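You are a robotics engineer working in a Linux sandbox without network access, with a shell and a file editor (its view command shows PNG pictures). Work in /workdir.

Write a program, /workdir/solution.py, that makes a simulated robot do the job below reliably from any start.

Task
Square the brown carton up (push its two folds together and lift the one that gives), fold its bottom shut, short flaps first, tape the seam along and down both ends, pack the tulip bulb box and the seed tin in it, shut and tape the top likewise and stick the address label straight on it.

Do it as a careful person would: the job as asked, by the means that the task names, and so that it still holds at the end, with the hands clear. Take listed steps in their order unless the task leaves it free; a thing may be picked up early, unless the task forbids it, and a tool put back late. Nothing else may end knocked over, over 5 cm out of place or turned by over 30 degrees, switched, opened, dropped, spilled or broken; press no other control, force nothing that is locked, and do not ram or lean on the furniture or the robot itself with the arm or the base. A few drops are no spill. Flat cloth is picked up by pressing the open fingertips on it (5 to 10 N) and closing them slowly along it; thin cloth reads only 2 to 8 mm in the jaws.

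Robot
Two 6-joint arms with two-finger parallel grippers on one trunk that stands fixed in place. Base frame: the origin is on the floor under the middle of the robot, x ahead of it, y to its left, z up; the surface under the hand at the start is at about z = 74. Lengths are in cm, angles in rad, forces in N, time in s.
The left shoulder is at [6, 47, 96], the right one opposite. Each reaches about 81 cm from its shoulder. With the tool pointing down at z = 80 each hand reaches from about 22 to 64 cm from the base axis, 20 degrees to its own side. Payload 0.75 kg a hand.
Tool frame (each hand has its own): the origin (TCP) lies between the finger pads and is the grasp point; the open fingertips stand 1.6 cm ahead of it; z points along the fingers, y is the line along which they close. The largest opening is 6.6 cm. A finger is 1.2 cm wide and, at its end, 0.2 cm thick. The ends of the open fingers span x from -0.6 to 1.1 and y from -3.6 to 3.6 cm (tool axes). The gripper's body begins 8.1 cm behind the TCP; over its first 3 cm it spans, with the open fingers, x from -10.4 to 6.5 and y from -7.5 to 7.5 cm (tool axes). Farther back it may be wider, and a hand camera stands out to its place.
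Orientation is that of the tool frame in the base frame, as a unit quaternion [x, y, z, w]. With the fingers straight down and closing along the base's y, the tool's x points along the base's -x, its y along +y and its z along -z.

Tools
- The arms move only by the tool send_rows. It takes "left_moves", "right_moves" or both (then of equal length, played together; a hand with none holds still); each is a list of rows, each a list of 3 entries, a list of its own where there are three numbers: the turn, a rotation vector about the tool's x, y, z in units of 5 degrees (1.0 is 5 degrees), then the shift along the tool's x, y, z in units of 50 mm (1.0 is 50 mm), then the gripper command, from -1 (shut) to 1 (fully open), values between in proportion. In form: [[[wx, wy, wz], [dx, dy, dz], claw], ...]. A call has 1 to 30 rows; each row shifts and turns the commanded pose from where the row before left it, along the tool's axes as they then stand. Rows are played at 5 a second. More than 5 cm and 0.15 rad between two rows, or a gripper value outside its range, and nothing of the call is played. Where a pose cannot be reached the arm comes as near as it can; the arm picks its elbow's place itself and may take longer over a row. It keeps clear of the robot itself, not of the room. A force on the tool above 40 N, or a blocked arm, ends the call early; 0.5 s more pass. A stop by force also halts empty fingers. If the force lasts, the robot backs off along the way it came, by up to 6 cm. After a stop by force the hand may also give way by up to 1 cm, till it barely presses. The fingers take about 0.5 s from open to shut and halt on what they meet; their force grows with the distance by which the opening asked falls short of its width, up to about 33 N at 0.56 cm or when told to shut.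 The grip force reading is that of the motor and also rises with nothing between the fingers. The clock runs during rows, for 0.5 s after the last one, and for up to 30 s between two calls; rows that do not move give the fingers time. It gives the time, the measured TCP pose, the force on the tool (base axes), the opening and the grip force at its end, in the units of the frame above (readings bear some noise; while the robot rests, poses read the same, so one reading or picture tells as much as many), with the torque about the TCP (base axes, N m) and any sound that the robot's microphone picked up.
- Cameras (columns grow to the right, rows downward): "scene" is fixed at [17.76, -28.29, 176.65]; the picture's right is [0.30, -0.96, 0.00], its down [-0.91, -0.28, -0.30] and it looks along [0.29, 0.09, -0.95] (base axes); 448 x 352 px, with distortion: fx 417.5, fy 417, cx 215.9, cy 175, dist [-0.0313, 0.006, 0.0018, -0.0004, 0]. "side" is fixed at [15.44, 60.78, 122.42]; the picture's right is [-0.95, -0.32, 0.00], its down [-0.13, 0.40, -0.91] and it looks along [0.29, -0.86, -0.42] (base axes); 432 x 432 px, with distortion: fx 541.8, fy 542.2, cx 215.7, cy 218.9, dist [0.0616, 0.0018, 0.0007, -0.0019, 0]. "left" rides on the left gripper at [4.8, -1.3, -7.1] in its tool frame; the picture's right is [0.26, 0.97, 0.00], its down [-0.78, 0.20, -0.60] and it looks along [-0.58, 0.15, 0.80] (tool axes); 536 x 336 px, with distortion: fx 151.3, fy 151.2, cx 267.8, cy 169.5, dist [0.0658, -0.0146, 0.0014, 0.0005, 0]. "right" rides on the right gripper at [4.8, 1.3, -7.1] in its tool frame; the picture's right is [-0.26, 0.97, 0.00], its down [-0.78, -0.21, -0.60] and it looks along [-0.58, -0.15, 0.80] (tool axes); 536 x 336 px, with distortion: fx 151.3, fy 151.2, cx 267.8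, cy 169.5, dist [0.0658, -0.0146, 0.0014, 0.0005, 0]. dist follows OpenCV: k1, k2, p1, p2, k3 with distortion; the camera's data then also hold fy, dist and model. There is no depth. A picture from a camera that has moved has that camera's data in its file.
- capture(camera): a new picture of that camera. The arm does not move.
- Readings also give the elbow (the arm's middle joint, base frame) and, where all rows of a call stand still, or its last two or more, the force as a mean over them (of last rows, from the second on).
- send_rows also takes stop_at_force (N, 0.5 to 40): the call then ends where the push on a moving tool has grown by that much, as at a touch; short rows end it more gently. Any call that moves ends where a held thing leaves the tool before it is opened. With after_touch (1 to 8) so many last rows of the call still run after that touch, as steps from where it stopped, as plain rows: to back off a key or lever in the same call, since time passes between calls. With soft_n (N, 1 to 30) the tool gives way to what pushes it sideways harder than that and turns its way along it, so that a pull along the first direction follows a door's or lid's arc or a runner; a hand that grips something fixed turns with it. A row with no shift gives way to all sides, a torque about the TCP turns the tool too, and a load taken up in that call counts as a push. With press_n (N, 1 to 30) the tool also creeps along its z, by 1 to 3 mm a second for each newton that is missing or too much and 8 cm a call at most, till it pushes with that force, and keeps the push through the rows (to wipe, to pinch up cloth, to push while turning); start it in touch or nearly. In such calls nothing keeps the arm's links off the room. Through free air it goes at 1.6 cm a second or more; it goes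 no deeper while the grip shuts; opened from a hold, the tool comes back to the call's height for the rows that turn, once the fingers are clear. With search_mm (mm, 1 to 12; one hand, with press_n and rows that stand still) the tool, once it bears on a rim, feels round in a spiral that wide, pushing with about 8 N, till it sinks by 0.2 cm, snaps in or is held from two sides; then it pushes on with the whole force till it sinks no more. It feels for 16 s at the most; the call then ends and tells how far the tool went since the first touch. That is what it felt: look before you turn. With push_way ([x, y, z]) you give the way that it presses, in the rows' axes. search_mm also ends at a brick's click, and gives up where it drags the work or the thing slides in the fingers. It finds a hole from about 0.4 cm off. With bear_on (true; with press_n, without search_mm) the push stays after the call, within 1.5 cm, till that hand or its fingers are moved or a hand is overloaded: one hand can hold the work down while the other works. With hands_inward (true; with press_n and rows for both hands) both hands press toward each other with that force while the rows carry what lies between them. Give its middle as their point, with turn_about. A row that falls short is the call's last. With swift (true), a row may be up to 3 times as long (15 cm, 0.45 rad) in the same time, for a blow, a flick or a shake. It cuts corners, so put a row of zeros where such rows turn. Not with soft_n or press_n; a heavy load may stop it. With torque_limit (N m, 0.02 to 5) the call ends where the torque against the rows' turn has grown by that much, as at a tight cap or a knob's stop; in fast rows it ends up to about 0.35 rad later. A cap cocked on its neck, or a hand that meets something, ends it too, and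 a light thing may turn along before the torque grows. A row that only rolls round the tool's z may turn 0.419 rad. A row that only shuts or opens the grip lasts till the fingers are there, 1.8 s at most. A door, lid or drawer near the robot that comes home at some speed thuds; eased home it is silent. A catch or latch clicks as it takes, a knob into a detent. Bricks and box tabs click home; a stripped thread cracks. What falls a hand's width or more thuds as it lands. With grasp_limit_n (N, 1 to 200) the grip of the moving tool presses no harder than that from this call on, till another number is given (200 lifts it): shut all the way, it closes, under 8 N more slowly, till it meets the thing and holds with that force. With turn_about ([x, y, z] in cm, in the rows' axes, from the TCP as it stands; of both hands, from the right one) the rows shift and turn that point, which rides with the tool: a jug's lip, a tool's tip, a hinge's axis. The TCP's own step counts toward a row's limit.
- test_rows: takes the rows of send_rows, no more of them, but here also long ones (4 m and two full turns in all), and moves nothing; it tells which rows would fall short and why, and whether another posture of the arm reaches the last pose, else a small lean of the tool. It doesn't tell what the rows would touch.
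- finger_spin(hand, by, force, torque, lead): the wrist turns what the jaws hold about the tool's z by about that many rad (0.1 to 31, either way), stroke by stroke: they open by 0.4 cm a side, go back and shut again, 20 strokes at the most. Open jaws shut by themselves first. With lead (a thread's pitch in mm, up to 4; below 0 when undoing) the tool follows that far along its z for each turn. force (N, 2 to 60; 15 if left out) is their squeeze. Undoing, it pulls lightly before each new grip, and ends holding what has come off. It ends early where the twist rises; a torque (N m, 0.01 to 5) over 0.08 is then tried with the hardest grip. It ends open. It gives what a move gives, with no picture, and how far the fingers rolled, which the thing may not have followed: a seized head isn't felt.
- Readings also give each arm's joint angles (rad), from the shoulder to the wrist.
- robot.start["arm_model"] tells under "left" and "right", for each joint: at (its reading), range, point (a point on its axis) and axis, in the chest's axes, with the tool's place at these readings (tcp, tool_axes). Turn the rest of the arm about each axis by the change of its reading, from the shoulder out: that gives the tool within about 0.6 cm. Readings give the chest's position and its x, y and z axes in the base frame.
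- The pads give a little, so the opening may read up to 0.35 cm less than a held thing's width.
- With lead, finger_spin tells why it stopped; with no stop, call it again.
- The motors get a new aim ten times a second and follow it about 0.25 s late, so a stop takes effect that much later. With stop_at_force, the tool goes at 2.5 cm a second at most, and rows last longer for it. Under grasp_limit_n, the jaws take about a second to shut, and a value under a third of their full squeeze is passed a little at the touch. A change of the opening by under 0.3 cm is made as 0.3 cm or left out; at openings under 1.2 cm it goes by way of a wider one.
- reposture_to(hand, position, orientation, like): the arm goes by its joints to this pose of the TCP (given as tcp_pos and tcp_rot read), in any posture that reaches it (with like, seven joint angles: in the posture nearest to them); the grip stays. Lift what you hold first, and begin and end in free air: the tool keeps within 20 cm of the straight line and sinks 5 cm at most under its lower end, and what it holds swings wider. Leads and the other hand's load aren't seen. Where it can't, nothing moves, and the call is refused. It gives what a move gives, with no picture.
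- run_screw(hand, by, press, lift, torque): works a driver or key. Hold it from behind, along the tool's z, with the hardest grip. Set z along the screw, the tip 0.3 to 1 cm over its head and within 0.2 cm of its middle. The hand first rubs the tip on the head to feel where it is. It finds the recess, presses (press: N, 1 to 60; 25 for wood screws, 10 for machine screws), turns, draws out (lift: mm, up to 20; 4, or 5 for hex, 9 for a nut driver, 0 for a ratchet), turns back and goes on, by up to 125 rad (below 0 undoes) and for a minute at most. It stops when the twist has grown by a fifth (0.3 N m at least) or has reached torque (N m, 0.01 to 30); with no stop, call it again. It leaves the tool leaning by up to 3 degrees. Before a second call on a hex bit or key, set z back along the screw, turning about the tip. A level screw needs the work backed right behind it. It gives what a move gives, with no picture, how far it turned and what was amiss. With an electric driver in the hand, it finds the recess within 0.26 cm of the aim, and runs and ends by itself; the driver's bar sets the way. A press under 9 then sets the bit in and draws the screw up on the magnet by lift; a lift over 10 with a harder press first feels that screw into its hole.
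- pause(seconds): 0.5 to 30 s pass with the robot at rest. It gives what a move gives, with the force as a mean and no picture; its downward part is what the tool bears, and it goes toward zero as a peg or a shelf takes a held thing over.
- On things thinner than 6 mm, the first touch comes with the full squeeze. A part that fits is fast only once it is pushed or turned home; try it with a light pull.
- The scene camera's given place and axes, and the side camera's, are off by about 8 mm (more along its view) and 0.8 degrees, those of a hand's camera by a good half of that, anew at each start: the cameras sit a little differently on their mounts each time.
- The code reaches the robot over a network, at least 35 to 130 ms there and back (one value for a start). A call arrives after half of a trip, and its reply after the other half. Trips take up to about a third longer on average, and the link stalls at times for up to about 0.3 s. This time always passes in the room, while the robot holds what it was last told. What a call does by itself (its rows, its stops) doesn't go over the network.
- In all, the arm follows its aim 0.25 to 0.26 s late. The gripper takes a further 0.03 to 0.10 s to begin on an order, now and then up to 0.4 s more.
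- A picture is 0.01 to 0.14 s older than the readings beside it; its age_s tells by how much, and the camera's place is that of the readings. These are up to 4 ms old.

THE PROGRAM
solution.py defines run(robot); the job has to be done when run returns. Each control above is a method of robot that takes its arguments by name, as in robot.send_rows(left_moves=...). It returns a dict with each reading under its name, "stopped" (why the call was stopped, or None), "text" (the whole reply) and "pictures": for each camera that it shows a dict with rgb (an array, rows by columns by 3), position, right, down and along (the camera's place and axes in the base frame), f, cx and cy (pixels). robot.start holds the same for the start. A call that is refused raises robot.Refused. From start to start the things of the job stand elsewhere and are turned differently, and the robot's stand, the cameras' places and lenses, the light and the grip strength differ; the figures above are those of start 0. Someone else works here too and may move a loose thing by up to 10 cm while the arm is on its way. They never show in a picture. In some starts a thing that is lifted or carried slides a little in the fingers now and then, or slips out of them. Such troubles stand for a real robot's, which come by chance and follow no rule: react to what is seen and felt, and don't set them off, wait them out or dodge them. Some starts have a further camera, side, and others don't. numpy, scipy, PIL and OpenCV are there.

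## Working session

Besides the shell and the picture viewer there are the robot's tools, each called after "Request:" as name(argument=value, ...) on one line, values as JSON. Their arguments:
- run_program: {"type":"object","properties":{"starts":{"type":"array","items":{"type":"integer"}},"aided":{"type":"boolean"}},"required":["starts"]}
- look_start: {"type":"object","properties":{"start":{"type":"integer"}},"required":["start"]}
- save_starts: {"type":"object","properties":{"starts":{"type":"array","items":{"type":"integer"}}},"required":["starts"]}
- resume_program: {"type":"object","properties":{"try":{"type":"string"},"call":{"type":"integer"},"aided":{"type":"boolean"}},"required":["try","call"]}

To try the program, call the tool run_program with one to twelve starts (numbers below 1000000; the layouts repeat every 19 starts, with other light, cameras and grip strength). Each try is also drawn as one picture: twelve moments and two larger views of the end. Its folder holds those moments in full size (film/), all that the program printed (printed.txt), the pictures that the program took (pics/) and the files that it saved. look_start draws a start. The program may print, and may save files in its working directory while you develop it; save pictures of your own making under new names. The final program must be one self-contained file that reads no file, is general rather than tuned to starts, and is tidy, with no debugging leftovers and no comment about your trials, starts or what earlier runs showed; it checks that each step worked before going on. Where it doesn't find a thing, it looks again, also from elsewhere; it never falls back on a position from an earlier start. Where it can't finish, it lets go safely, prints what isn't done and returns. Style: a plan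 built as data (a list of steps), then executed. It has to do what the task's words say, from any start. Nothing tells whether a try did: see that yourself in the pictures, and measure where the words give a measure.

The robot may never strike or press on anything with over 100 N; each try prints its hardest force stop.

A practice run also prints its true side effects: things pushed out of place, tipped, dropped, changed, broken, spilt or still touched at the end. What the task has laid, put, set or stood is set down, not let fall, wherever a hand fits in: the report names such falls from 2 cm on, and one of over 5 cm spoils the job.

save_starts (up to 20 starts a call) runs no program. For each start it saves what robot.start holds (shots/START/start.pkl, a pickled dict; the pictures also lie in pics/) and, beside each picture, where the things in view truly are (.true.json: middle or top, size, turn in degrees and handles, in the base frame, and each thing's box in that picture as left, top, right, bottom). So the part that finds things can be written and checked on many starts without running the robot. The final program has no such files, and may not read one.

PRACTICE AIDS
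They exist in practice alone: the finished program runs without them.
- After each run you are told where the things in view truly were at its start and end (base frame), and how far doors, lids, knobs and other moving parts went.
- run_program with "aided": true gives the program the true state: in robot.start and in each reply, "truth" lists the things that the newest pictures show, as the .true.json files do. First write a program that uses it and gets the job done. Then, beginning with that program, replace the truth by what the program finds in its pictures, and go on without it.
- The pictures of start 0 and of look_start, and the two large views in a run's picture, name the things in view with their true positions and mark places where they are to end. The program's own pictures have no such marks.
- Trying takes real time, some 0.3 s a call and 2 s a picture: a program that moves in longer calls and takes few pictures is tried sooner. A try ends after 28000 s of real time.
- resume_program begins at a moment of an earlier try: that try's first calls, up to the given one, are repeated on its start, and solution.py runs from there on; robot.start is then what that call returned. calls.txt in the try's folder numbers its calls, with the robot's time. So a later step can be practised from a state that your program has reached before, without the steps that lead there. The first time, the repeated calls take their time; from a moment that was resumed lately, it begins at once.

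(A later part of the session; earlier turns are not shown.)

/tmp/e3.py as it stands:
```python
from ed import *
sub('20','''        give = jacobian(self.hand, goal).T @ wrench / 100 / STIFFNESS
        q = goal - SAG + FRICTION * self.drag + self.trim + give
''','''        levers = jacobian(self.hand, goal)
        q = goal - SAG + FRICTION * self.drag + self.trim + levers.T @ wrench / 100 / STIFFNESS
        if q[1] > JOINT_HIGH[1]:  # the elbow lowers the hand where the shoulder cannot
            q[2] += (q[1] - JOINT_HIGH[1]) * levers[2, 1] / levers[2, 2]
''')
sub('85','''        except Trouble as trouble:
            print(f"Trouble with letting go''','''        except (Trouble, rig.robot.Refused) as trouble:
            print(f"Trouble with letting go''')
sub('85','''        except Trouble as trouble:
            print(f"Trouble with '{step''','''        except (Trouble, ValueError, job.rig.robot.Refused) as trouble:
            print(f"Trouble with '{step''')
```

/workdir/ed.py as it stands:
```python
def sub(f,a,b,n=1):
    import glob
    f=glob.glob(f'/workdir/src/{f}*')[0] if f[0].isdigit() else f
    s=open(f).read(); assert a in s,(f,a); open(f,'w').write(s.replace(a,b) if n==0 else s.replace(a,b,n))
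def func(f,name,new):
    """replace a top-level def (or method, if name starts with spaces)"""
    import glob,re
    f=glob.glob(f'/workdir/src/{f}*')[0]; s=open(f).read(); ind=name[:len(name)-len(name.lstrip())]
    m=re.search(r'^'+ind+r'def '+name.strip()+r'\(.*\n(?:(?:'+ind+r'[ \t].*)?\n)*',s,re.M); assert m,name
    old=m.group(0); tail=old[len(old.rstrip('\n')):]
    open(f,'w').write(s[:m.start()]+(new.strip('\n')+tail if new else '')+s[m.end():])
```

```bash
cd /workdir && ls && wc -l src/* && cat mk.py && cat ma.sh && cat e.py && cat e3.py
```

```text
a1.py
a2.py
a3.py
a4.py
a5.py
body.py
core.py
dev.py
dev_old.py
e.py
e1.py
e2.py
e3.py
e_close.py
e_flaps.py
e_label0.py
e_long.py
e_spread.py
e_spread2.py
e_square.py
e_stand.py
e_tape0.py
e_tape1.py
e_tape2.py
e_tape3.py
ed.py
ev.py
fv.py
g.pkl
guns.json
h.pkl
lay.py
lay2.py
lay3.py
lay4.py
lg.sh
lib0.py
ma.sh
mk.py
mock.py
mock2.py
mock_extra.py
pics
q.py
reg.py
runs
shots
solution.py
src
start0
sv.py
t1.py
t10.py
t11.py
t12.py
t13.py
t14.py
t15.py
t16.py
t2.py
t20.py
t21.py
t22.py
t23.py
t24.py
t25.py
t26.py
t27.py
t28.py
t29.py
t3.py
t30.py
t31.py
t32.py
t33.py
t34.py
t35.py
t36.py
t37.sh
t38.py
t39.py
t4.py
t40.py
t41.py
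t42.py
t43.py
t44.py
t45.py
t46.py
t47.py
t48.py
t49.py
t5.py
t50.py
t51.py
t52.py
t53.py
t54.py
t55.py
t56.py
t57.py
t58.py
t59.py
t6.py
t60.py
t61.py
t7.py
t8.py
t9.py
tools_m.py
v
vt.py
   219 src/10_geometry.py
   263 src/20_rig.py
   254 src/30_camera.py
    99 src/35_fit.py
   116 src/40_things.py
   197 src/45_job.py
   212 src/55_square.py
   185 src/60_close.py
   221 src/65_tape.py
   192 src/70_pack.py
    97 src/75_label.py
   209 src/80_plan.py
   300 src/85_steps.py
  2564 total
# mk.py EXP [N... | RUN:CK] : build solution.py from src/*.py + dev.py + EXP; dry-run it
import sys,glob,base64,subprocess,os
s=''.join(open(f).read() for f in sorted(glob.glob('src/[0-8]*.py')))+open('dev.py').read(); a=sys.argv[2:]
if a and ':' in a[0]:
    r,c=a[0].split(':'); d=(glob.glob(f'runs/{r}') or glob.glob(f'runs/{int(r):03d}_*'))[0]
    s+=f"SAVED={base64.b64encode(open(f'{d}/ck_{c}.bin','rb').read())!r}\n"
    print(os.path.basename(d),[l for l in open(d+'/log.txt') if f'== {c} ' in l][-1:]); a=[str(int(d.split('start')[-1])%19)]
open('solution.py','w').write(s+open(sys.argv[1]).read())
if a: subprocess.run(['python3','mock2.py',*a])
#!/bin/bash
export OMP_NUM_THREADS=1 OPENBLAS_NUM_THREADS=1
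python3 mock2.py 0 1 2 3 4 5 6 7 8 9 > /tmp/m1.txt 2>&1 &
python3 mock2.py 10 11 12 13 14 15 16 17 18 > /tmp/m2.txt 2>&1; wait; cat /tmp/m1.txt /tmp/m2.txt | sed "s/'//g; s/leaflet \[.*\]))\]//; s/calls //; s/rows //"
TRACE={'tube','box','gun','label','roller'}
def run(robot):
    go(robot)
TRACE={'tube','box','gun','label','roller'}
def tip_gun(job,side):
    rig,g=job.rig,job.gun
    def P(z,r,back=0): R=turn(g.way(1),r*side)@aim(g.yaw,90); return Pose(g.at(1,0,z)-back*R[:,2],R)
    path=[P(20,0),P(1,0),P(7,20),P(7,85),P(7,85,7),P(20,60,7)]
    rig.right.grip=1; rig.fly(right=path); rig.move(right=path[1],step=1.5); rig.jaws(rows=5,limit=200,right=-1)
    rig.move(right=path[2:4],step=1,push={'right':2*Z}); rig.right.push=0*Z; rig.jaws(right=1); rig.move(right=path[4:],step=1); rig.park()
def run(robot):
    job=go(robot); k=int(robot.start['left_tcp_pos'][0]*100)%3
    if k and '== 27' in ''.join(LOG):
        log('## 99 TIP',k)
        try: tip_gun(job,1 if k==1 else -1); go(robot,23,24,job)
        except Exception as e: log('EXP',repr(e))
        flush()
```

```bash
cd /workdir && python3 mk.py e.py && (./ma.sh > /tmp/ma.txt 2>&1 &) ; cat src/10_geometry.py src/20_rig.py
```

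```text
"""Pack a carton with two soft arms: square it, shut and tape it, fill it, label it.

Lengths are in cm, forces in N; angles are in degrees wherever a pose is written down.
"""
import re
from collections import namedtuple
from functools import cache, cached_property
from itertools import product

import cv2
import numpy as np
from scipy import ndimage
from scipy.optimize import least_squares
from scipy.spatial import ConvexHull
from scipy.spatial.transform import Rotation

# ---------------------------------------------------------------- geometry

X, Y, Z = np.eye(3)
rad, deg, norm = np.radians, np.degrees, np.linalg.norm
HANDS = ("left", "right")
TABLE = 74.0
STAND_FRONT, STAND_TOP = 17.8, 84.2  # of the robot's own stand, with the gap that the robot keeps from it
FINGERTIP = 1.6  # how far the fingertips stand ahead of the TCP

Pose = namedtuple("Pose", "p R")


class Trouble(Exception):
    """A step did not work."""


class Stopped(Trouble):
    """The robot ended a move early."""


def expect(condition, complaint):
    if not condition:
        raise Trouble(complaint)


def vec(*values):
    return np.array(values, float)


def unit(v):
    return np.asarray(v, float) / norm(v)


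def skew(v):
    return np.cross(np.eye(3), v)


def rot(rotvec):
    return cv2.Rodrigues(np.asarray(rotvec, float))[0]


def rotvec(R):
    return Rotation.from_matrix(R).as_rotvec()


def turn(axis, degrees):
    return rot(rad(degrees) * axis)


def sin(degrees):
    return np.sin(rad(degrees))


def cos(degrees):
    return np.cos(rad(degrees))


def heading(azimuth):
    return vec(cos(azimuth), sin(azimuth), 0)


def azimuth(v):
    return deg(np.arctan2(v[1], v[0]))


def wrap(angle, period=360.0):
    return (angle + period / 2) % period - period / 2


def aim(az, pitch, roll=0.0):
    """Tool pointing along az, pitch below level; at roll 0 the jaws close level, bulky side up."""
    return turn(Z, az) @ turn(Y, 90 + pitch) @ turn(Z, roll)


def frame(z, x):
    z = unit(z)
    x = unit(x - z * (x @ z))
    return np.column_stack([x, np.cross(z, x), z])


def tip(p, R):
    """The TCP pose that puts the middle of the fingertips at p."""
    return Pose(p - FINGERTIP * R[:, 2], R)


def tip_of(pose):
    return pose.p + FINGERTIP * pose.R[:, 2]


def shifted(pose, by):
    return Pose(pose.p + by, pose.R)


def between(a, b, s):
    return Pose(a.p + s * (b.p - a.p), a.R @ rot(s * rotvec(a.R.T @ b.R)))


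def gap(a, b):
    """Distance (cm) and angle (rad) between two poses."""
    return norm(b.p - a.p), norm(rotvec(a.R.T @ b.R))


class Place:
    """A level frame: s runs along its yaw, t to the left of that, z up."""

    def __init__(self, p, yaw):
        self.p, self.yaw, self.R = vec(*p), yaw, turn(Z, yaw)

    def way(self, s=0, t=0, z=0):
        return self.R @ vec(s, t, z)

    def at(self, s=0, t=0, z=0):
        return self.p + self.way(s, t, z)

    def moved(self, s=0, t=0, z=0, yaw=0):
        return Place(self.at(s, t, z), self.yaw + yaw)

    def toward(self, other, share):
        return Place(self.p + share * (other.p - self.p), self.yaw + share * wrap(other.yaw - self.yaw))

    def local(self, points):
        return (points - self.p) @ self.R

    def world(self, points):
        return points @ self.R.T + self.p

    def pose(self, pose):
        return Pose(self.world(pose.p), self.R @ pose.R)

    def tool(self, s, t, z, az, pitch, roll=0):
        """The TCP pose with the fingertips at a point of this frame, aimed in this frame."""
        return tip(self.at(s, t, z), aim(self.yaw + az, pitch, roll))


# ---------------------------------------------------------------- kinematics

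SHOULDER = {"left": vec(6, 47, 96), "right": vec(6, -47, 96)}
JOINT_SIGN = {"left": vec(-1, 1, 1, -1, 1, -1), "right": np.ones(6)}
JOINT_LOW = vec(-3.054, -1.815, 0.35, -3.054, -1.832, -3.054)
JOINT_HIGH = vec(3.054, 1.221, 2.84, 3.054, 2.199, 3.054)  # the elbow's limit keeps the wrist off the shoulder
UPPER_ARM, FOREARM, HAND = vec(5.955, 0, 30), 30.0, 20.0
REACH = 60.25  # from the shoulder to the wrist, with the elbow near its limit
STIFFNESS = vec(80, 320, 320, 60, 200, 11)  # N m / rad
FRICTION = rad(vec(0.1, 0.75, 0.55, 0.2, 0.25, 0.2))  # how far a joint rests short of its aim
SAG = rad(vec(0, 0.9, 0.5, 0, 0, 0))


def chain(hand, q):
    """The tool's pose and each joint's point and axis."""
    p, R, joints = SHOULDER[hand], np.eye(3), []
    links = (0 * X, UPPER_ARM, FOREARM * X, 0 * X, 0 * X, HAND * X)
    for axis, angle, link in zip((Z, Y, Y, X, Y, X), q - vec(0, 0, np.pi / 2, 0, 0, 0), links):
        joints.append((p, R @ axis))
        R = R @ rot(angle * axis)
        p = p + R @ link
    return Pose(p, R @ turn(Y, 90)), joints


def forward(hand, q):
    return chain(hand, q)[0]


def jacobian(hand, q):
    pose, joints = chain(hand, q)
    return np.column_stack([np.r_[skew(axis) @ (pose.p - p), axis] for p, axis in joints])


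def stretch(hand, pose):
    return norm(pose.p - HAND * pose.R[:, 2] - SHOULDER[hand])


def postures(hand, pose):
    """Both sets of joint angles that give this pose, or nearly; none if it is well out of reach."""
    w = pose.p - HAND * pose.R[:, 2] - SHOULDER[hand]
    upper, bend, d = norm(UPPER_ARM), np.arctan2(UPPER_ARM[0], UPPER_ARM[2]), norm(w)
    if not 8 < d < REACH + 2.2:
        return []
    d = min(d, REACH)
    q0 = np.arctan2(w[1], w[0])
    q1 = np.arctan2(norm(w[:2]), w[2]) - np.arccos((upper**2 + d**2 - FOREARM**2) / (2 * upper * d)) - bend
    q2 = np.pi + bend - np.arccos((upper**2 + FOREARM**2 - d**2) / (2 * upper * FOREARM))
    M = (rot(q0 * Z) @ rot((q1 + q2 - np.pi / 2) * Y)).T @ pose.R @ turn(Y, -90)
    q3, q4, q5 = np.arctan2(M[1, 0], -M[2, 0]), np.arccos(np.clip(M[0, 0], -1, 1)), np.arctan2(M[0, 1], M[0, 2])
    flip = wrap(vec(q3, q5) + np.pi, 2 * np.pi)
    return [vec(q0, q1, q2, q3, q4, q5), vec(q0, q1, q2, flip[0], -q4, flip[1])]


def inverse(hand, pose, near):
    """The joint angles for this pose that follow on from near, or None."""
    found = [near + wrap(q - near, 2 * np.pi) for q in postures(hand, pose)]
    return min(found, key=lambda q: np.abs(q - near).sum(), default=None)


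def raised(hand, q, height=106):
    """The posture with the shoulder lifted till the hand is high above all things."""
    pose = forward(hand, q)
    lift = (height - tip_of(pose)[2]) / norm((pose.p - SHOULDER[hand])[:2])
    return q - vec(0, np.clip(lift, 0, min(0.7, q[1] - JOINT_LOW[1] - 0.1)), 0, 0, 0, 0)


def room(q):
    """How far (rad) the nearest joint limit is, or the straight wrist, where the arm loses an axis."""
    return -9.0 if q is None else min((q - JOINT_LOW).min(), (JOINT_HIGH - q).min(), abs(q[4]) - 0.1)


# ---------------------------------------------------------------- moving the arms

PARK = {"left": vec(-0.35, -0.85, 2.25, 0, 1.55, -0.35), "right": vec(-0.8, -0.75, 2.15, 0, 1.55, -0.8)}


def grip_for(width):
    return width / 3.3 - 1


class Arm:
    """One arm: what calibration found out about it, and what it was last told."""

    def __init__(self, hand, reading):
        self.hand = hand
        self.offset = np.zeros(6)  # true joint angles less their readings
        self.base = np.zeros(3)  # shift of the whole arm
        self.mount = np.zeros(6)  # shift and turn of its camera, in the camera's axes
        self.grip = 1.0
        self.push = np.zeros(3)  # force that the tool is to exert
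        self.adrift = True  # in a posture that straight moves may not get out of
        self.bear()
        self.restart(reading)

    def bear(self, weight=0, centre=0 * Z, lever=0 * Z):
        """Note what the hand holds: its weight, and where that and the push act in the tool's frame."""
        self.weight, self.centre, self.lever = weight, centre, lever

    def restart(self, reading):
        """Take up from where the arm has come to rest."""
        self.read(reading)
        self.goal, self.sent = self.q.copy(), forward(self.hand, self.q)
        self.drag, self.trim = np.zeros(6), np.zeros(6)
        self.unsure = True  # of the pose that the robot counts its rows from

    def read(self, reading):
        self.q = np.delete(reading[self.hand + "_joint angles"], 2) * JOINT_SIGN[self.hand]
        self.force, self.moment = vec(*reading[self.hand + "_ft_force"]), 100 * vec(*reading[self.hand + "_moment"])
        self.width, self.squeeze = reading[self.hand + "_gripper_width"], reading[self.hand + "_finger_force"]

    def true(self, q):
        return shifted(forward(self.hand, q + self.offset), self.base)

    @property
    def pose(self):
        return self.true(self.q)

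    @property
    def target(self):
        return self.true(self.goal)

    @property
    def parked(self):
        return np.abs(self.goal - PARK[self.hand]).max() < 0.05

    def solve(self, pose, near):
        q = inverse(self.hand, shifted(pose, -self.base), near + self.offset)
        return None if q is None else q - self.offset

    def leeway(self, q, path):
        """The least room to the joint limits along a path begun in posture q."""
        least = room(q)
        for a, b in zip(path, path[1:]):
            count = int(max(vec(*gap(a, b)) / (3, 0.1))) + 1
            for i in range(1, count + 1):
                before, q = q, self.solve(between(a, b, i / count), q)
                if q is None:
                    return -9.0
                least = min(least, room(q), 0.6 - np.abs(q - before).max())
        return least

    def posture(self, path):
        """The leeway and joint angles of the best posture to begin a path in."""
        options = [q - self.offset for q in postures(self.hand, shifted(path[0], -self.base))]
        rated = [(self.leeway(q, path), q) for q in options]
        return max(rated, key=lambda r: min(r[0], 0.15) - 0.01 * np.abs(r[1] - self.goal).sum(), default=(-9.0, None))

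    def capped(self, push):
        """As much of a push as the soft arm can exert without counting as blocked."""
        lever, lag = jacobian(self.hand, self.goal)[:3], (self.target.p - self.pose.p) @ unit(push)
        return push * np.clip((4.6 - lag) / norm(lever @ (lever.T @ push / 100 / STIFFNESS)), 0, 1)

    def order(self, goal):
        """The pose to command so that the joints get to goal, given friction and the push."""
        self.drag = np.clip(self.drag + (goal - self.goal) / FRICTION.clip(rad(0.2)), -1, 1)
        self.goal = goal
        p, R = forward(self.hand, goal)
        wrench = sum(np.r_[force, skew(R @ at) @ force] for force, at in ((self.push, self.lever), (self.weight * Z, self.centre)))
        levers = jacobian(self.hand, goal)
        q = goal - SAG + FRICTION * self.drag + self.trim + levers.T @ wrench / 100 / STIFFNESS
        if q[1] > JOINT_HIGH[1]:  # the elbow lowers the hand where the shoulder cannot
            q[2] += (q[1] - JOINT_HIGH[1]) * levers[2, 1] / levers[2, 2]
        return forward(self.hand, np.clip(q, JOINT_LOW + 0.005, JOINT_HIGH - 0.005))

    def row(self, pose, grip):
        before = self.sent
        self.sent = pose = between(before, pose, 1 / max(1, *vec(*gap(before, pose)) / (4.95, 0.149)))
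        spin, shift = rotvec(before.R.T @ pose.R), before.R.T @ (pose.p - before.p)
        return [(spin / rad(5)).tolist(), (shift / 5).tolist(), float(np.clip(grip, -1, 1))]


class Rig:
    """Moves both arms through true poses."""

    def __init__(self, robot):
        self.robot = robot
        self.arms = {hand: Arm(hand, robot.start) for hand in HANDS}
        self.left, self.right = self.arms.values()
        self.heard, self.moves = "", 0

    def note(self, reading, hands):
        """Take in a reply. A stop makes the measured pose the commanded one, also for a resting hand."""
        self.moves += 1
        self.heard += " ".join(re.findall(r"heard: (.*)", reading["text"])) + " "
        resting = {hand: forward(hand, arm.q) for hand, arm in self.arms.items() if hand not in hands}
        for arm in self.arms.values():
            arm.read(reading)
        if reading["stopped"]:
            for hand in hands:
                self.arms[hand].restart(reading)
            for hand, pose in resting.items():
                self.arms[hand].sent, self.arms[hand].unsure = pose, True
                self.stay(hand)
            raise Stopped(reading["stopped"])

    def send(self, orders, **options):
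        """Command equally long lists of (pose, grip); take up again after a row that fell a little short."""
        done, count, misses = 0, min(map(len, orders.values())), 0
        while done < count:
            batch = {hand: orders[hand][done:done + 30] for hand in orders}
            moves = {hand + "_moves": [self.arms[hand].row(*order) for order in batch[hand]] for hand in batch}
            reading = self.robot.send_rows(**moves, **options)
            self.note(reading, batch)
            short = re.findall(r"(left|right) hand out of reach.*?row (\d+)", reading["text"])
            played = min([int(row) for _, row in short] + [30, count - done])
            for hand in batch if short else ():
                self.arms[hand].sent = batch[hand][played - 1][0]
            for hand, _ in short:
                self.arms[hand].sent, self.arms[hand].adrift = forward(hand, self.arms[hand].q), True
            done, misses = done + played, misses + bool(short)
            if misses > 4 or any(gap(self.arms[hand].sent, batch[hand][played - 1][0])[0] > 4 for hand, _ in short):
                for arm in map(self.arms.get, batch):
                    arm.goal = arm.q.copy()
                raise Stopped(f"the {short[0][0]} hand fell short")

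    def play(self, tracks, hold=0, push=None, grip=None, **options):
        """Play equally long lists of joint angles, changing over to the given pushes and grips on the way."""
        arms = [self.arms[hand] for hand in tracks]
        orders, count = {arm.hand: [(arm.sent, arm.grip)] for arm in arms}, len(tracks[arms[0].hand])
        for i in range(count):
            for arm in arms:
                arm.push = arm.push + ((push or {}).get(arm.hand, arm.push) - arm.push) / (count - i)
                arm.grip = arm.grip + ((grip or {}).get(arm.hand, arm.grip) - arm.grip) / (count - i)
            stride = max(np.abs(tracks[arm.hand][i] - arm.goal).max() for arm in arms)
            legs = [(orders[arm.hand][-1][0], arm.order(tracks[arm.hand][i])) for arm in arms]
            parts = int(max(stride / 0.25, *[max(vec(*gap(*leg)) / (4.9, 0.147)) for leg in legs])) + 1
            for arm, leg in zip(arms, legs):
                orders[arm.hand] += [(between(*leg, (k + 1) / parts), arm.grip) for k in range(parts)]
        self.send({hand: rows[1:] + rows[-1:] * hold for hand, rows in orders.items()}, **options)

    def move(self, step=3.0, swing=0.11, left=None, right=None, **options):
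        """Go straight through a pose or list of poses, by step cm and swing rad a row at most."""
        paths = {hand: [self.arms[hand].target] + ([path] if isinstance(path, Pose) else list(path))
                 for hand, path in zip(HANDS, (left, right)) if path is not None}
        tracks = {hand: [self.arms[hand].goal] for hand in paths}
        for i in range(min(map(len, paths.values())) - 1):
            count = int(max(max(vec(*gap(*path[i:i + 2])) / (step, swing)) for path in paths.values()) + 0.999)
            for hand, path in paths.items():
                for k in range(max(count, 1)):
                    q = self.arms[hand].solve(between(*path[i:i + 2], (k + 1) / max(count, 1)), tracks[hand][-1])
                    if room(q) < -0.16:
                        raise Trouble(f"the {hand} hand cannot reach {path[i + 1].p.round()}")
                    tracks[hand].append(q)
        self.play({hand: track[1:] for hand, track in tracks.items()}, **options)

    def swing(self, **goals):
        """Go by the joints to these angles."""
        tracks = {}
        for hand, q in goals.items():
            arm = self.arms[hand]
            arm.trim = np.zeros(6)
            if arm.adrift or q[4] * arm.goal[4] < 0:
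                self.reposture(arm, q)
            else:
                tracks[hand] = (arm.goal, q)
        if tracks:
            count = 1
            for hand, (a, b) in tracks.items():
                way = [forward(hand, q) for q in np.linspace(a, b, 9)]
                need = [8 * max(vec(*gap(*leg)) / (4.4, 0.135)) for leg in zip(way, way[1:])]
                count = max(count, int(max(*need, np.abs(b - a).max() / 0.2)) + 1)
            self.play({hand: np.linspace(a, b, count + 1)[1:] for hand, (a, b) in tracks.items()})

    def reposture(self, arm, q):
        """Have the robot find a way to these joint angles; where it finds none, go halfway with the wrist as it is."""
        for _ in range(4):
            goal, pose = arm.goal, arm.order(q)
            try:
                reading = self.robot.reposture_to(
                    hand=arm.hand, position=pose.p.tolist(), orientation=Rotation.from_matrix(pose.R).as_quat().tolist(),
                    like=np.insert(q * JOINT_SIGN[arm.hand], 2, 0).tolist())
            except self.robot.Refused:
                arm.goal = goal
                self.play({arm.hand: np.linspace(goal, raised(arm.hand, np.r_[(goal + q)[:3] / 2, goal[3:]], 110), 6)[1:]})
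            else:
                arm.sent, arm.adrift, arm.unsure = pose, False, False
                return self.note(reading, [arm.hand])
        raise Trouble(f"the {arm.hand} arm cannot change its posture")

    def fly(self, **paths):
        """Go by the joints to the first pose of each path, in a posture that can follow the rest."""
        goals = {}
        for hand, path in paths.items():
            path = [path] if isinstance(path, Pose) else list(path)
            leeway, goals[hand] = self.arms[hand].posture(path)
            if leeway < -0.16:
                raise Trouble(f"the {hand} hand cannot work at {path[0].p.round()}")
        self.vault(**goals)

    def vault(self, **goals):
        """Go to these joint angles by way of a safe height."""
        for stage in ({hand: raised(hand, self.arms[hand].goal) for hand in goals},
                      {hand: raised(hand, q) for hand, q in goals.items()}, goals):
            self.swing(**{hand: q for hand, q in stage.items() if np.abs(q - self.arms[hand].goal).max() > 0.03})

    def park(self, *hands):
        self.vault(**{hand: PARK[hand] for hand in hands or HANDS})
        for hand in hands or HANDS:
            if self.arms[hand].unsure:
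                self.reposture(self.arms[hand], PARK[hand])

    def touch(self, hand, goal, force=5):
        """Feel the way toward goal; tell whether the tool met something."""
        try:
            self.move(step=0.25, stop_at_force=force, **{hand: goal})
        except Stopped:
            return True
        return False

    def stay(self, *hands, rows=1, **options):
        self.play({hand: [self.arms[hand].goal] * rows for hand in hands}, **options)

    def press(self, rows=2, **pushes):
        self.stay(*pushes, rows=rows, push=pushes)

    def jaws(self, rows=3, limit=None, **grips):
        for hand, grip in grips.items():
            self.arms[hand].grip = grip
        self.stay(*grips, rows=rows, **({} if limit is None else {"grasp_limit_n": limit}))

    def settle(self, *hands, within=0.15, tries=3):
        """In free air, take out what friction has left of the last move."""
        for _ in range(tries):
            off = [hand for hand in hands if gap(self.arms[hand].pose, self.arms[hand].target)[0] > within]
            if not off:
                return
            for arm in map(self.arms.get, off):
                error = arm.goal - arm.q
                way = np.where(np.abs(error) > rad(0.08), np.sign(error), 0)
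                arm.drag = np.where(way != 0, way, arm.drag)
                arm.trim = np.clip(arm.trim + 0.8 * error * np.abs(way), -rad(1.5), rad(1.5))
            self.stay(*off, rows=2)
```

```bash
cd /workdir && cat src/40_things.py src/45_job.py
```

```text
# ---------------------------------------------------------------- the things' measures and shapes

CARD, FLAP = 0.35, 7.5
LONG, WIDE, HIGH = 10.68, 7.68, 5.15  # from the carton's middle to its walls' and long flaps' creases
FLAT = 2 * (LONG + WIDE)  # from fold to fold of the flat carton
ON_FLAPS, ON_BOTTOM = TABLE + 2 * HIGH + FLAP - 0.05, TABLE + 2 * HIGH + 0.1  # heights of the upper creases
ROLLER, ROLLER_RADIUS = vec(23.45, -3.27, 0), 1.25  # in the gun's frame, from the handle's middle
NOSE, GUN_LEVEL = 24.0, TABLE + 2.9
GUN_WEIGHT, GUN_CENTRE = 4.0, vec(13, 1.2, 0)
GUN_BODY = np.vstack([drum(12.4, 2.5, (-2.9, 2.7), 5.5), cuboid((-6, 0, 6), (-1.2, 1.2), (-1.7, 1.7)),
                      cuboid((22, 24.7), (-4.5, -2), (-2.9, 0, 2.7))])
PAD_GRIP = 1.07  # torque (N cm) that the pads hold for each newton of squeeze
PINCH = 0.6  # how far ahead of the TCP a handle pivots
LABEL, LABEL_LEVEL = (11.4, 7.6), TABLE + 7.5

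# An item's stowage: how far right of the carton's middle it goes, and the turn, tilt and lean of the hand there.
Item = namedtuple("Item", "name length width height oblong weight stowage")
TULIPS = Item("tulip bulb box", 13.0, 5.2, 7.0, True, 1.5, (-0.3, 90, 5, 0))
TIN = Item("seed tin", 5.5, 5.5, 7.5, False, 1.0, (-5.7, 141, 1, 16))


def both_ways(half):
    return -half, half


def tube_shape(angle):
    """The lying carton, from its left fold, with its side walls raised by angle."""
    s, z = 2 * WIDE * cos(angle), 2 * WIDE * abs(sin(angle))
    ends, width = vec(0.22, 2 * LONG - 0.22), both_ways(HIGH + FLAP + 0.1)
    return [("card", np.vstack([cuboid(ends, width, (0, CARD)), cuboid(ends + s, width, z + 1.5 * CARD)]))]


def box_shape(level, shear=0, near=0, far=0, left=0, right=0, *sway):
    """The standing carton, from the middle of its upper creases, with its flaps bent in by these angles."""
    def walls(z):
        return cuboid(both_ways(LONG + CARD / 2), both_ways(WIDE + CARD / 2), z)

    def flap(out, half, reach, z, angle):
        crease = np.outer(both_ways(half), np.cross(Z, out)) + (reach + CARD / 2) * out + z * Z
        return np.vstack([crease, crease + FLAP * (cos(angle) * Z - sin(angle) * out)])

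    parts = [walls((-2 * HIGH, 0))]
    if level == ON_FLAPS:
        parts.append(np.vstack([walls(-2 * HIGH), walls(TABLE - level) + (*sway, 0)]))
    if near < 80:
        parts += [flap(-Y, LONG - 0.2, WIDE, 0, near), flap(Y, LONG - 0.2, WIDE, 0, far)]
    if left < 30:
        parts += [flap(-X, WIDE - 0.3, LONG, -0.4, left), flap(X, WIDE - 0.3, LONG, -0.4, right)]
    parts = [("card", part) for part in parts] + [("lit card", walls(CARD / 2))] * int(near >= 80)
    return [(shade, part + np.outer(part[:, 1] * sin(shear), X)) for shade, part in parts]


def item_shape(item):
    if item.oblong:
        return [("pale", cuboid(both_ways(item.length / 2), both_ways(item.width / 2), (0, item.height)))]
    return [("metal", drum(0, 0, item.height, item.width / 2))]


def label_shape():
    return [("paper", cuboid(both_ways(LABEL[0] / 2), both_ways(LABEL[1] / 2), 0))]


def feeder_shape():
    """The label, and the feeder's top on three sides of it."""
    rims = ((6.2, 8.5), (-6, 6)), ((-3, 8), (4.3, 6)), ((-3, 8), (-6, -4.3))
    return label_shape() + [("grey", cuboid(s, t, 0)) for s, t in rims]


def gun_rest(roll, dip):
    """How the gun rests over a point of the table, rolled about its handle and with its nose dipping."""
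    R = turn(Y, dip) @ turn(X, roll)
    return Pose(-(GUN_BODY @ R.T)[:, 2].min() * Z, R)


def gun_shape(pose=Pose(0 * Z, np.eye(3))):
    """The gun's handle and roll, and what else shows from above: the hub, the side plate or, on edge, the tape."""
    plate = vec((5, -1.4, -2.8), (24.1, -3.9, -2.8), (24.2, -3, -2.8), (16, 4.3, -2.8), (5, 4.3, -2.8))
    tape = np.vstack([cuboid(s, t, (-2.4, 2.4)) for s, t in ((14, -2), (24.3, -2.2), (24.5, -3.5))])
    side = round(pose.R[2, 2])
    parts = [("red", cuboid((-6, 5.5 + side / 2), (-1.2, 1.2), (-1.7, 1.7))), ("card", drum(12.4, 2.5, (-2.4, 2.4), 5.5)),
             {1: ("red", drum(12.4, 2.5, 2.5, 3.8)), 0: ("card", tape), -1: ("pale", plate)}[side]]
    return [(shade, corners @ pose.R.T + pose.p) for shade, corners in parts]


class Block:
    """A level box that stands for a thing in the way."""

    def __init__(self, place, s, t, z):
        low, high = vec(s, t, z).T
        self.place, self.half = place.moved(*(low + high) / 2), (high - low) / 2

    def distance(self, points, level=False):
        return (np.abs(self.place.local(points)) - self.half)[..., :2 if level else 3].max(-1)


def item_block(item, place):
    return Block(place, both_ways(item.length / 2), both_ways(item.width / 2), (0, item.height))


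def box_block(box, flaps=0):
    return Block(box, both_ways(LONG + CARD / 2), both_ways(WIDE + CARD / 2), (TABLE - box.p[2], CARD + flaps))


def feeder_blocks(label):
    return [Block(label, (-3.3, 8.6), (-6.2, 6.2), (-9, 0)), Block(label, (-5.7, 0), (-3.8, 3.8), (-3, 0))]


def gun_blocks(gun):
    return [Block(gun, s, t, (-4, 2.9)) for s, t in (((-6, 6), (-1.2, 1.2)), ((5, 18), (-3, 8)), ((18, 24.7), (-4.5, 3)))]


ORIGIN = Place((0, 0, 0), 0)
STAND = Block(ORIGIN, (-40, STAND_FRONT), (-90, 90), (0, STAND_TOP))
MOUNT = Block(Place(SHOULDER["right"], 0), (-12, 12), (-12, 12), (-22, 0))


# ---------------------------------------------------------------- finding the things

LOOKOUT = {"left": tip(vec(24, 14, 108), aim(-25, 78)), "right": tip(vec(26, -38, 108), aim(0, 78))}
ALL_ROUND = range(-180, 180, 10)
# Angles of an end's flaps: near, far, left and right.
OPEN, CREASED, STRAINED, AJAR, SHUT = (0, 0, 0, 0), (0, 0, 53, 53), (0, 12, 80, 80), (5, 50, 85, 85), (90, 90, 90, 90)
GUN_RESTS = (0, 0), (175, 0), (90, -7), (-90, 48), (-90, 27), (-90, -20), (0, 20), (180, 20)  # its roll and dip
HELD = 34, 0, 0.2, 0.5, 0, 0  # how the gun mostly hangs in the pinch


def held_pose(angle, along, across, up, roll, yaw):
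    """The gun in the tool's frame, swung by angle from the fingers' line."""
    R = turn(Y, angle - 90) @ rot(rad(vec(roll, 0, yaw)))
    return Pose(R @ vec(along, across, up), R)


class Job:
    """The robot and what is known of the things on its table."""

    def __init__(self, robot):
        self.rig = Rig(robot)
        self.eyes = Eyes(self.rig)
        self.attempt = 0  # of the step at hand
        self.table = self.leaflet = self.label = self.gun = None
        self.flat, self.angle = None, 0  # the lying carton's left fold, and how far it is raised
        self.box, self.flaps = None, OPEN  # the middle of the standing carton's upper creases, and the flaps there
        self.shear = 0  # how far it is out of square
        self.gun_roll = self.gun_dip = 0  # the roll is 90 where the gun has fallen on edge, 180 on its other side
        self.held, self.slant = None, 0  # the gun in the right hand, and its angle to the fingers
        self.holding = None  # how the left hand holds the flaps down
        self.items, self.filled = {}, 0  # where the items are, and how much of the carton's floor they cover
        self.places = {}  # where the carton is to be for each stage, and where the gun belongs
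        self.label_skew = 0  # of the fingers that hold the label

    def look_out(self, hand):
        """A picture from a hand that is raised over the table."""
        self.rig.arms[hand].grip = 1
        self.rig.fly(**{hand: LOOKOUT[hand]})
        self.rig.stay(hand, rows=2)
        picture = self.eyes.look(hand)
        self.rig.park(hand)
        return picture

    def find(self, name, seek, needed, lookouts=HANDS):
        for hand in (None, *lookouts):
            picture = self.look_out(hand) if hand else self.eyes.look()
            place, extras, match = seek(picture)
            self.report(name, place, extras, match, picture)
            if match >= needed:
                return place, extras
        raise Trouble(f"the {name} is not to be seen")

    def fixtures(self, with_gun=True):
        return [STAND, MOUNT, *self.leaflet, *feeder_blocks(self.label), *(gun_blocks(self.gun) if with_gun else ())]

    def clearance(self, points, aim_at=None):
        """The gap between points and all things but the one that is aimed at."""
        blocks = self.fixtures(aim_at is not self.gun)
        blocks += [item_block(item, place) for item, place in self.items.items() if item is not aim_at]
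        blocks += [box_block(self.box, FLAP * (self.flaps != SHUT))] if self.box not in (None, aim_at) else []
        return min(block.distance(points).min() for block in blocks)

    def find_table(self):
        """The table's outline, and the leaflet that leans at its back."""
        picture, grid = self.eyes.look(), floor_grid()
        wood = morph(morph(is_green(picture.sample(picture.log, grid)), cv2.MORPH_CLOSE, 3), cv2.MORPH_OPEN, 7)
        if wood.sum() * CELL**2 < 1500:
            raise Trouble("the table is not to be seen")
        self.table = ConvexHull(grid[wood, :2]).equations
        pale = (picture.sample(picture.shades["pale"], grid) > 0) & (self.inland(grid) > 0)
        for block in feeder_blocks(self.label):
            pale &= block.distance(grid, level=True) > 5
        sheet, self.leaflet = largest(morph(pale, cv2.MORPH_CLOSE, 3)), []
        if sheet.sum() * CELL**2 > 130:
            middle, (s, t), yaw = cv2.minAreaRect(grid[sheet, :2].astype(np.float32))
            self.leaflet = [Block(Place(vec(*middle, TABLE) + 0.5 * z * X, yaw), both_ways(s / 2), both_ways(t / 2), (0, z + 4))
                            for z in (0, 4, 8, 12)]

    def inland(self, points):
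        """How far within the table's outline points lie."""
        return -(points[..., :2] @ self.table[:, :2].T + self.table[:, 2]).max(-1)

    def at_box(self, points):
        return box_block(self.box).distance(points, level=True) < 2 if self.box else False

    def find_label(self):
        self.label, _ = self.find("label", lambda picture: locate(
            [picture], label_shape, search(picture, feeder_shape(), LABEL_LEVEL, ALL_ROUND, self.at_box)), 0.55)

    def find_gun(self):
        """One view is enough for a gun that lies where it belongs; it takes two to tell how a fallen one rests."""
        def shape(*rest):
            return gun_shape(gun_rest(*rest))

        def fitted(views, rests, give):
            return best_fit(locate(views, shape, search(view, shape(*rest)[:2], TABLE, ALL_ROUND, self.at_box), rest, (3, 3, 10, give, give))
                            for view, rest in product(views, rests))

        def seek(picture):
            pictures.append(picture)
            place, rest, match = fitted([picture], GUN_RESTS[:1], 0.01)
            if not home or match > 0.55 and norm(place.p - home.p) < 4:
                return place, rest, match
            return fitted(pictures, GUN_RESTS, 4) if len(pictures) > 1 else (place, rest, 0)

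        pictures, home = [], self.places and self.places["gun"].moved(z=TABLE - GUN_LEVEL)
        place, (roll, dip) = self.find("tape gun", seek, 0.5, ["right"])
        self.gun, self.gun_roll, self.gun_dip = place.moved(*gun_rest(roll, dip).p), 90 * round(abs(roll) / 90), dip

    def seek_item(self, picture, item):
        near = [(block, 7) for block in self.leaflet] + [(block, 1) for block in feeder_blocks(self.label)]
        near += [(item_block(TULIPS, self.items[TULIPS]), 1)] if item == TIN else []

        def barred(points):
            return np.any([self.inland(points) < -1, *[block.distance(points, level=True) < by for block, by in near]], 0)

        guesses = [search(picture, item_shape(item), TABLE, range(0, 180, 10) if item.oblong else [0], barred)]
        guesses += [self.items[item]] if item in self.items else []
        return best_fit(locate([picture], lambda: item_shape(item), guess) for guess in guesses)

    def find_item(self, item):
        self.items[item], _ = self.find(item.name, lambda picture: self.seek_item(picture, item), 0.6)
        return self.items[item]

    def confirm_item(self, item):
        """Make sure, from the left hand just over it, that an item is still where it was seen."""
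        picture, place = self.eyes.look("left"), self.items[item]
        seen, _, match = locate([picture], lambda: item_shape(item), place)
        self.report(item.name, seen, (), match, picture)
        if match < 0.65 or norm(seen.p - place.p) > 0.9 or item.oblong and abs(seen.yaw - place.yaw) > 8:
            raise Trouble(f"the {item.name} has been moved")

    def cover(self, shade, place, *halves):
        """How much of a level rectangle shows a shade, and how much does not."""
        picture, points = self.eyes.look(), place.world(cuboid(*[np.arange(-half, half, CELL) for half in halves], 0))
        shown = picture.sample(picture.shades[shade], points[None]) > 0.5
        self.trace("floor", shown.sum() * CELL**2, (~shown).sum() * CELL**2)
        return shown.sum() * CELL**2, (~shown).sum() * CELL**2

    def find_lying_carton(self):
        """From above, raised walls can look like a shifted carton; so they are also seen from the left."""
        angles, aside = ((2,), []) if self.angle < 8 else ((2, 15, 23, 33, 48, 68, 87, 105), [self.look_out("left")])

        def merit(found):
            place, (angle,), match = found
            return match - (min(0.03 * norm(place.p - self.flat.p) + 0.003 * abs(angle - self.angle), 0.15) if self.flat else 0)

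        def seek(picture):
            return max((locate([picture, *aside], tube_shape, search(picture, tube_shape(angle), TABLE, range(-135, -39, 5)),
                               [angle], (3, 3, 10, min(angle / 2, 6))) for angle in angles), key=merit)

        self.flat, (self.angle,) = self.find("lying carton", seek, 0.6)

    def seek_box(self, picture, near, flaps):
        """Fit the standing carton near a place; failing that, where the most card shows, turned ever further."""
        level, shut = near.p[2], flaps == SHUT
        loose = level == ON_FLAPS and not shut
        bends = [0.1] * 4 if shut else (20 if flaps == AJAR else 1.5, 5 + flaps[1], 3, 3)
        grid = floor_grid((TABLE + level + FLAP * (not shut)) / 2)
        card = (picture.sample(picture.shades["card"], grid) > 0) & (self.inland(grid) > -8)
        outline = largest(morph(ndimage.binary_fill_holes(card), cv2.MORPH_OPEN, 8))
        middle = (*grid[outline, :2].mean(0), level) if outline.any() else near.p

        def fitted(guess, shear=0):
            return locate([picture], lambda *x: box_shape(level, *x), guess, (shear, *flaps, 0, 0), (2, 2, 8, 1 + 7 * loose, *bends, 0.12, 0.12))

        fits = [fitted(near)] + [fitted(Place(middle, near.yaw + by)) for by in (0, -25, 25)]
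        if best_fit(fits)[-1] < 0.7:
            fits += [fitted(Place(middle, near.yaw + by), 15 * loose) for by in range(-80, 81, 20)]
        return best_fit(fits)

    def find_box(self, near, flaps, lookouts=HANDS):
        self.box, (self.shear, *_) = self.find(
            "standing carton", lambda picture: self.seek_box(picture, near, flaps), 0.5 if flaps == SHUT else 0.6, lookouts)
        self.flaps = flaps

    def find_gun_in_hand(self):
        """See how far the gun has swung in the pinch, from above and from between the left fingers."""
        tool, pictures = self.rig.right.pose, [self.eyes.look(), self.eyes.look("left")]
        shape = gun_shape() + [("card", cuboid((21, 24.3), (-2.2, -2), (-2.4, 2.4)))]

        def model(x):
            held = held_pose(*x)
            return [(shade, (corners @ held.R.T + held.p) @ tool.R.T + tool.p) for shade, corners in shape]

        x, match = best_fit(fit(pictures, model, vec(angle, *HELD[1:]), (8, 0.5, 0.2, 0.3, 1.5, 1.5)) for angle in range(20, 70, 8))
        self.report("held", None, x, match, pictures[0])
        if match < 0.08:
            raise Trouble("the tape gun is not to be seen in the hand")
        self.hold_gun(held_pose(*x))

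    def hold_gun(self, held):
        self.held = held
        self.slant = deg(np.arctan2(held.R[0, 0], held.R[2, 0]))
        self.rig.right.bear(GUN_WEIGHT, *[held.p + held.R @ point for point in (GUN_CENTRE, ROLLER)])
```

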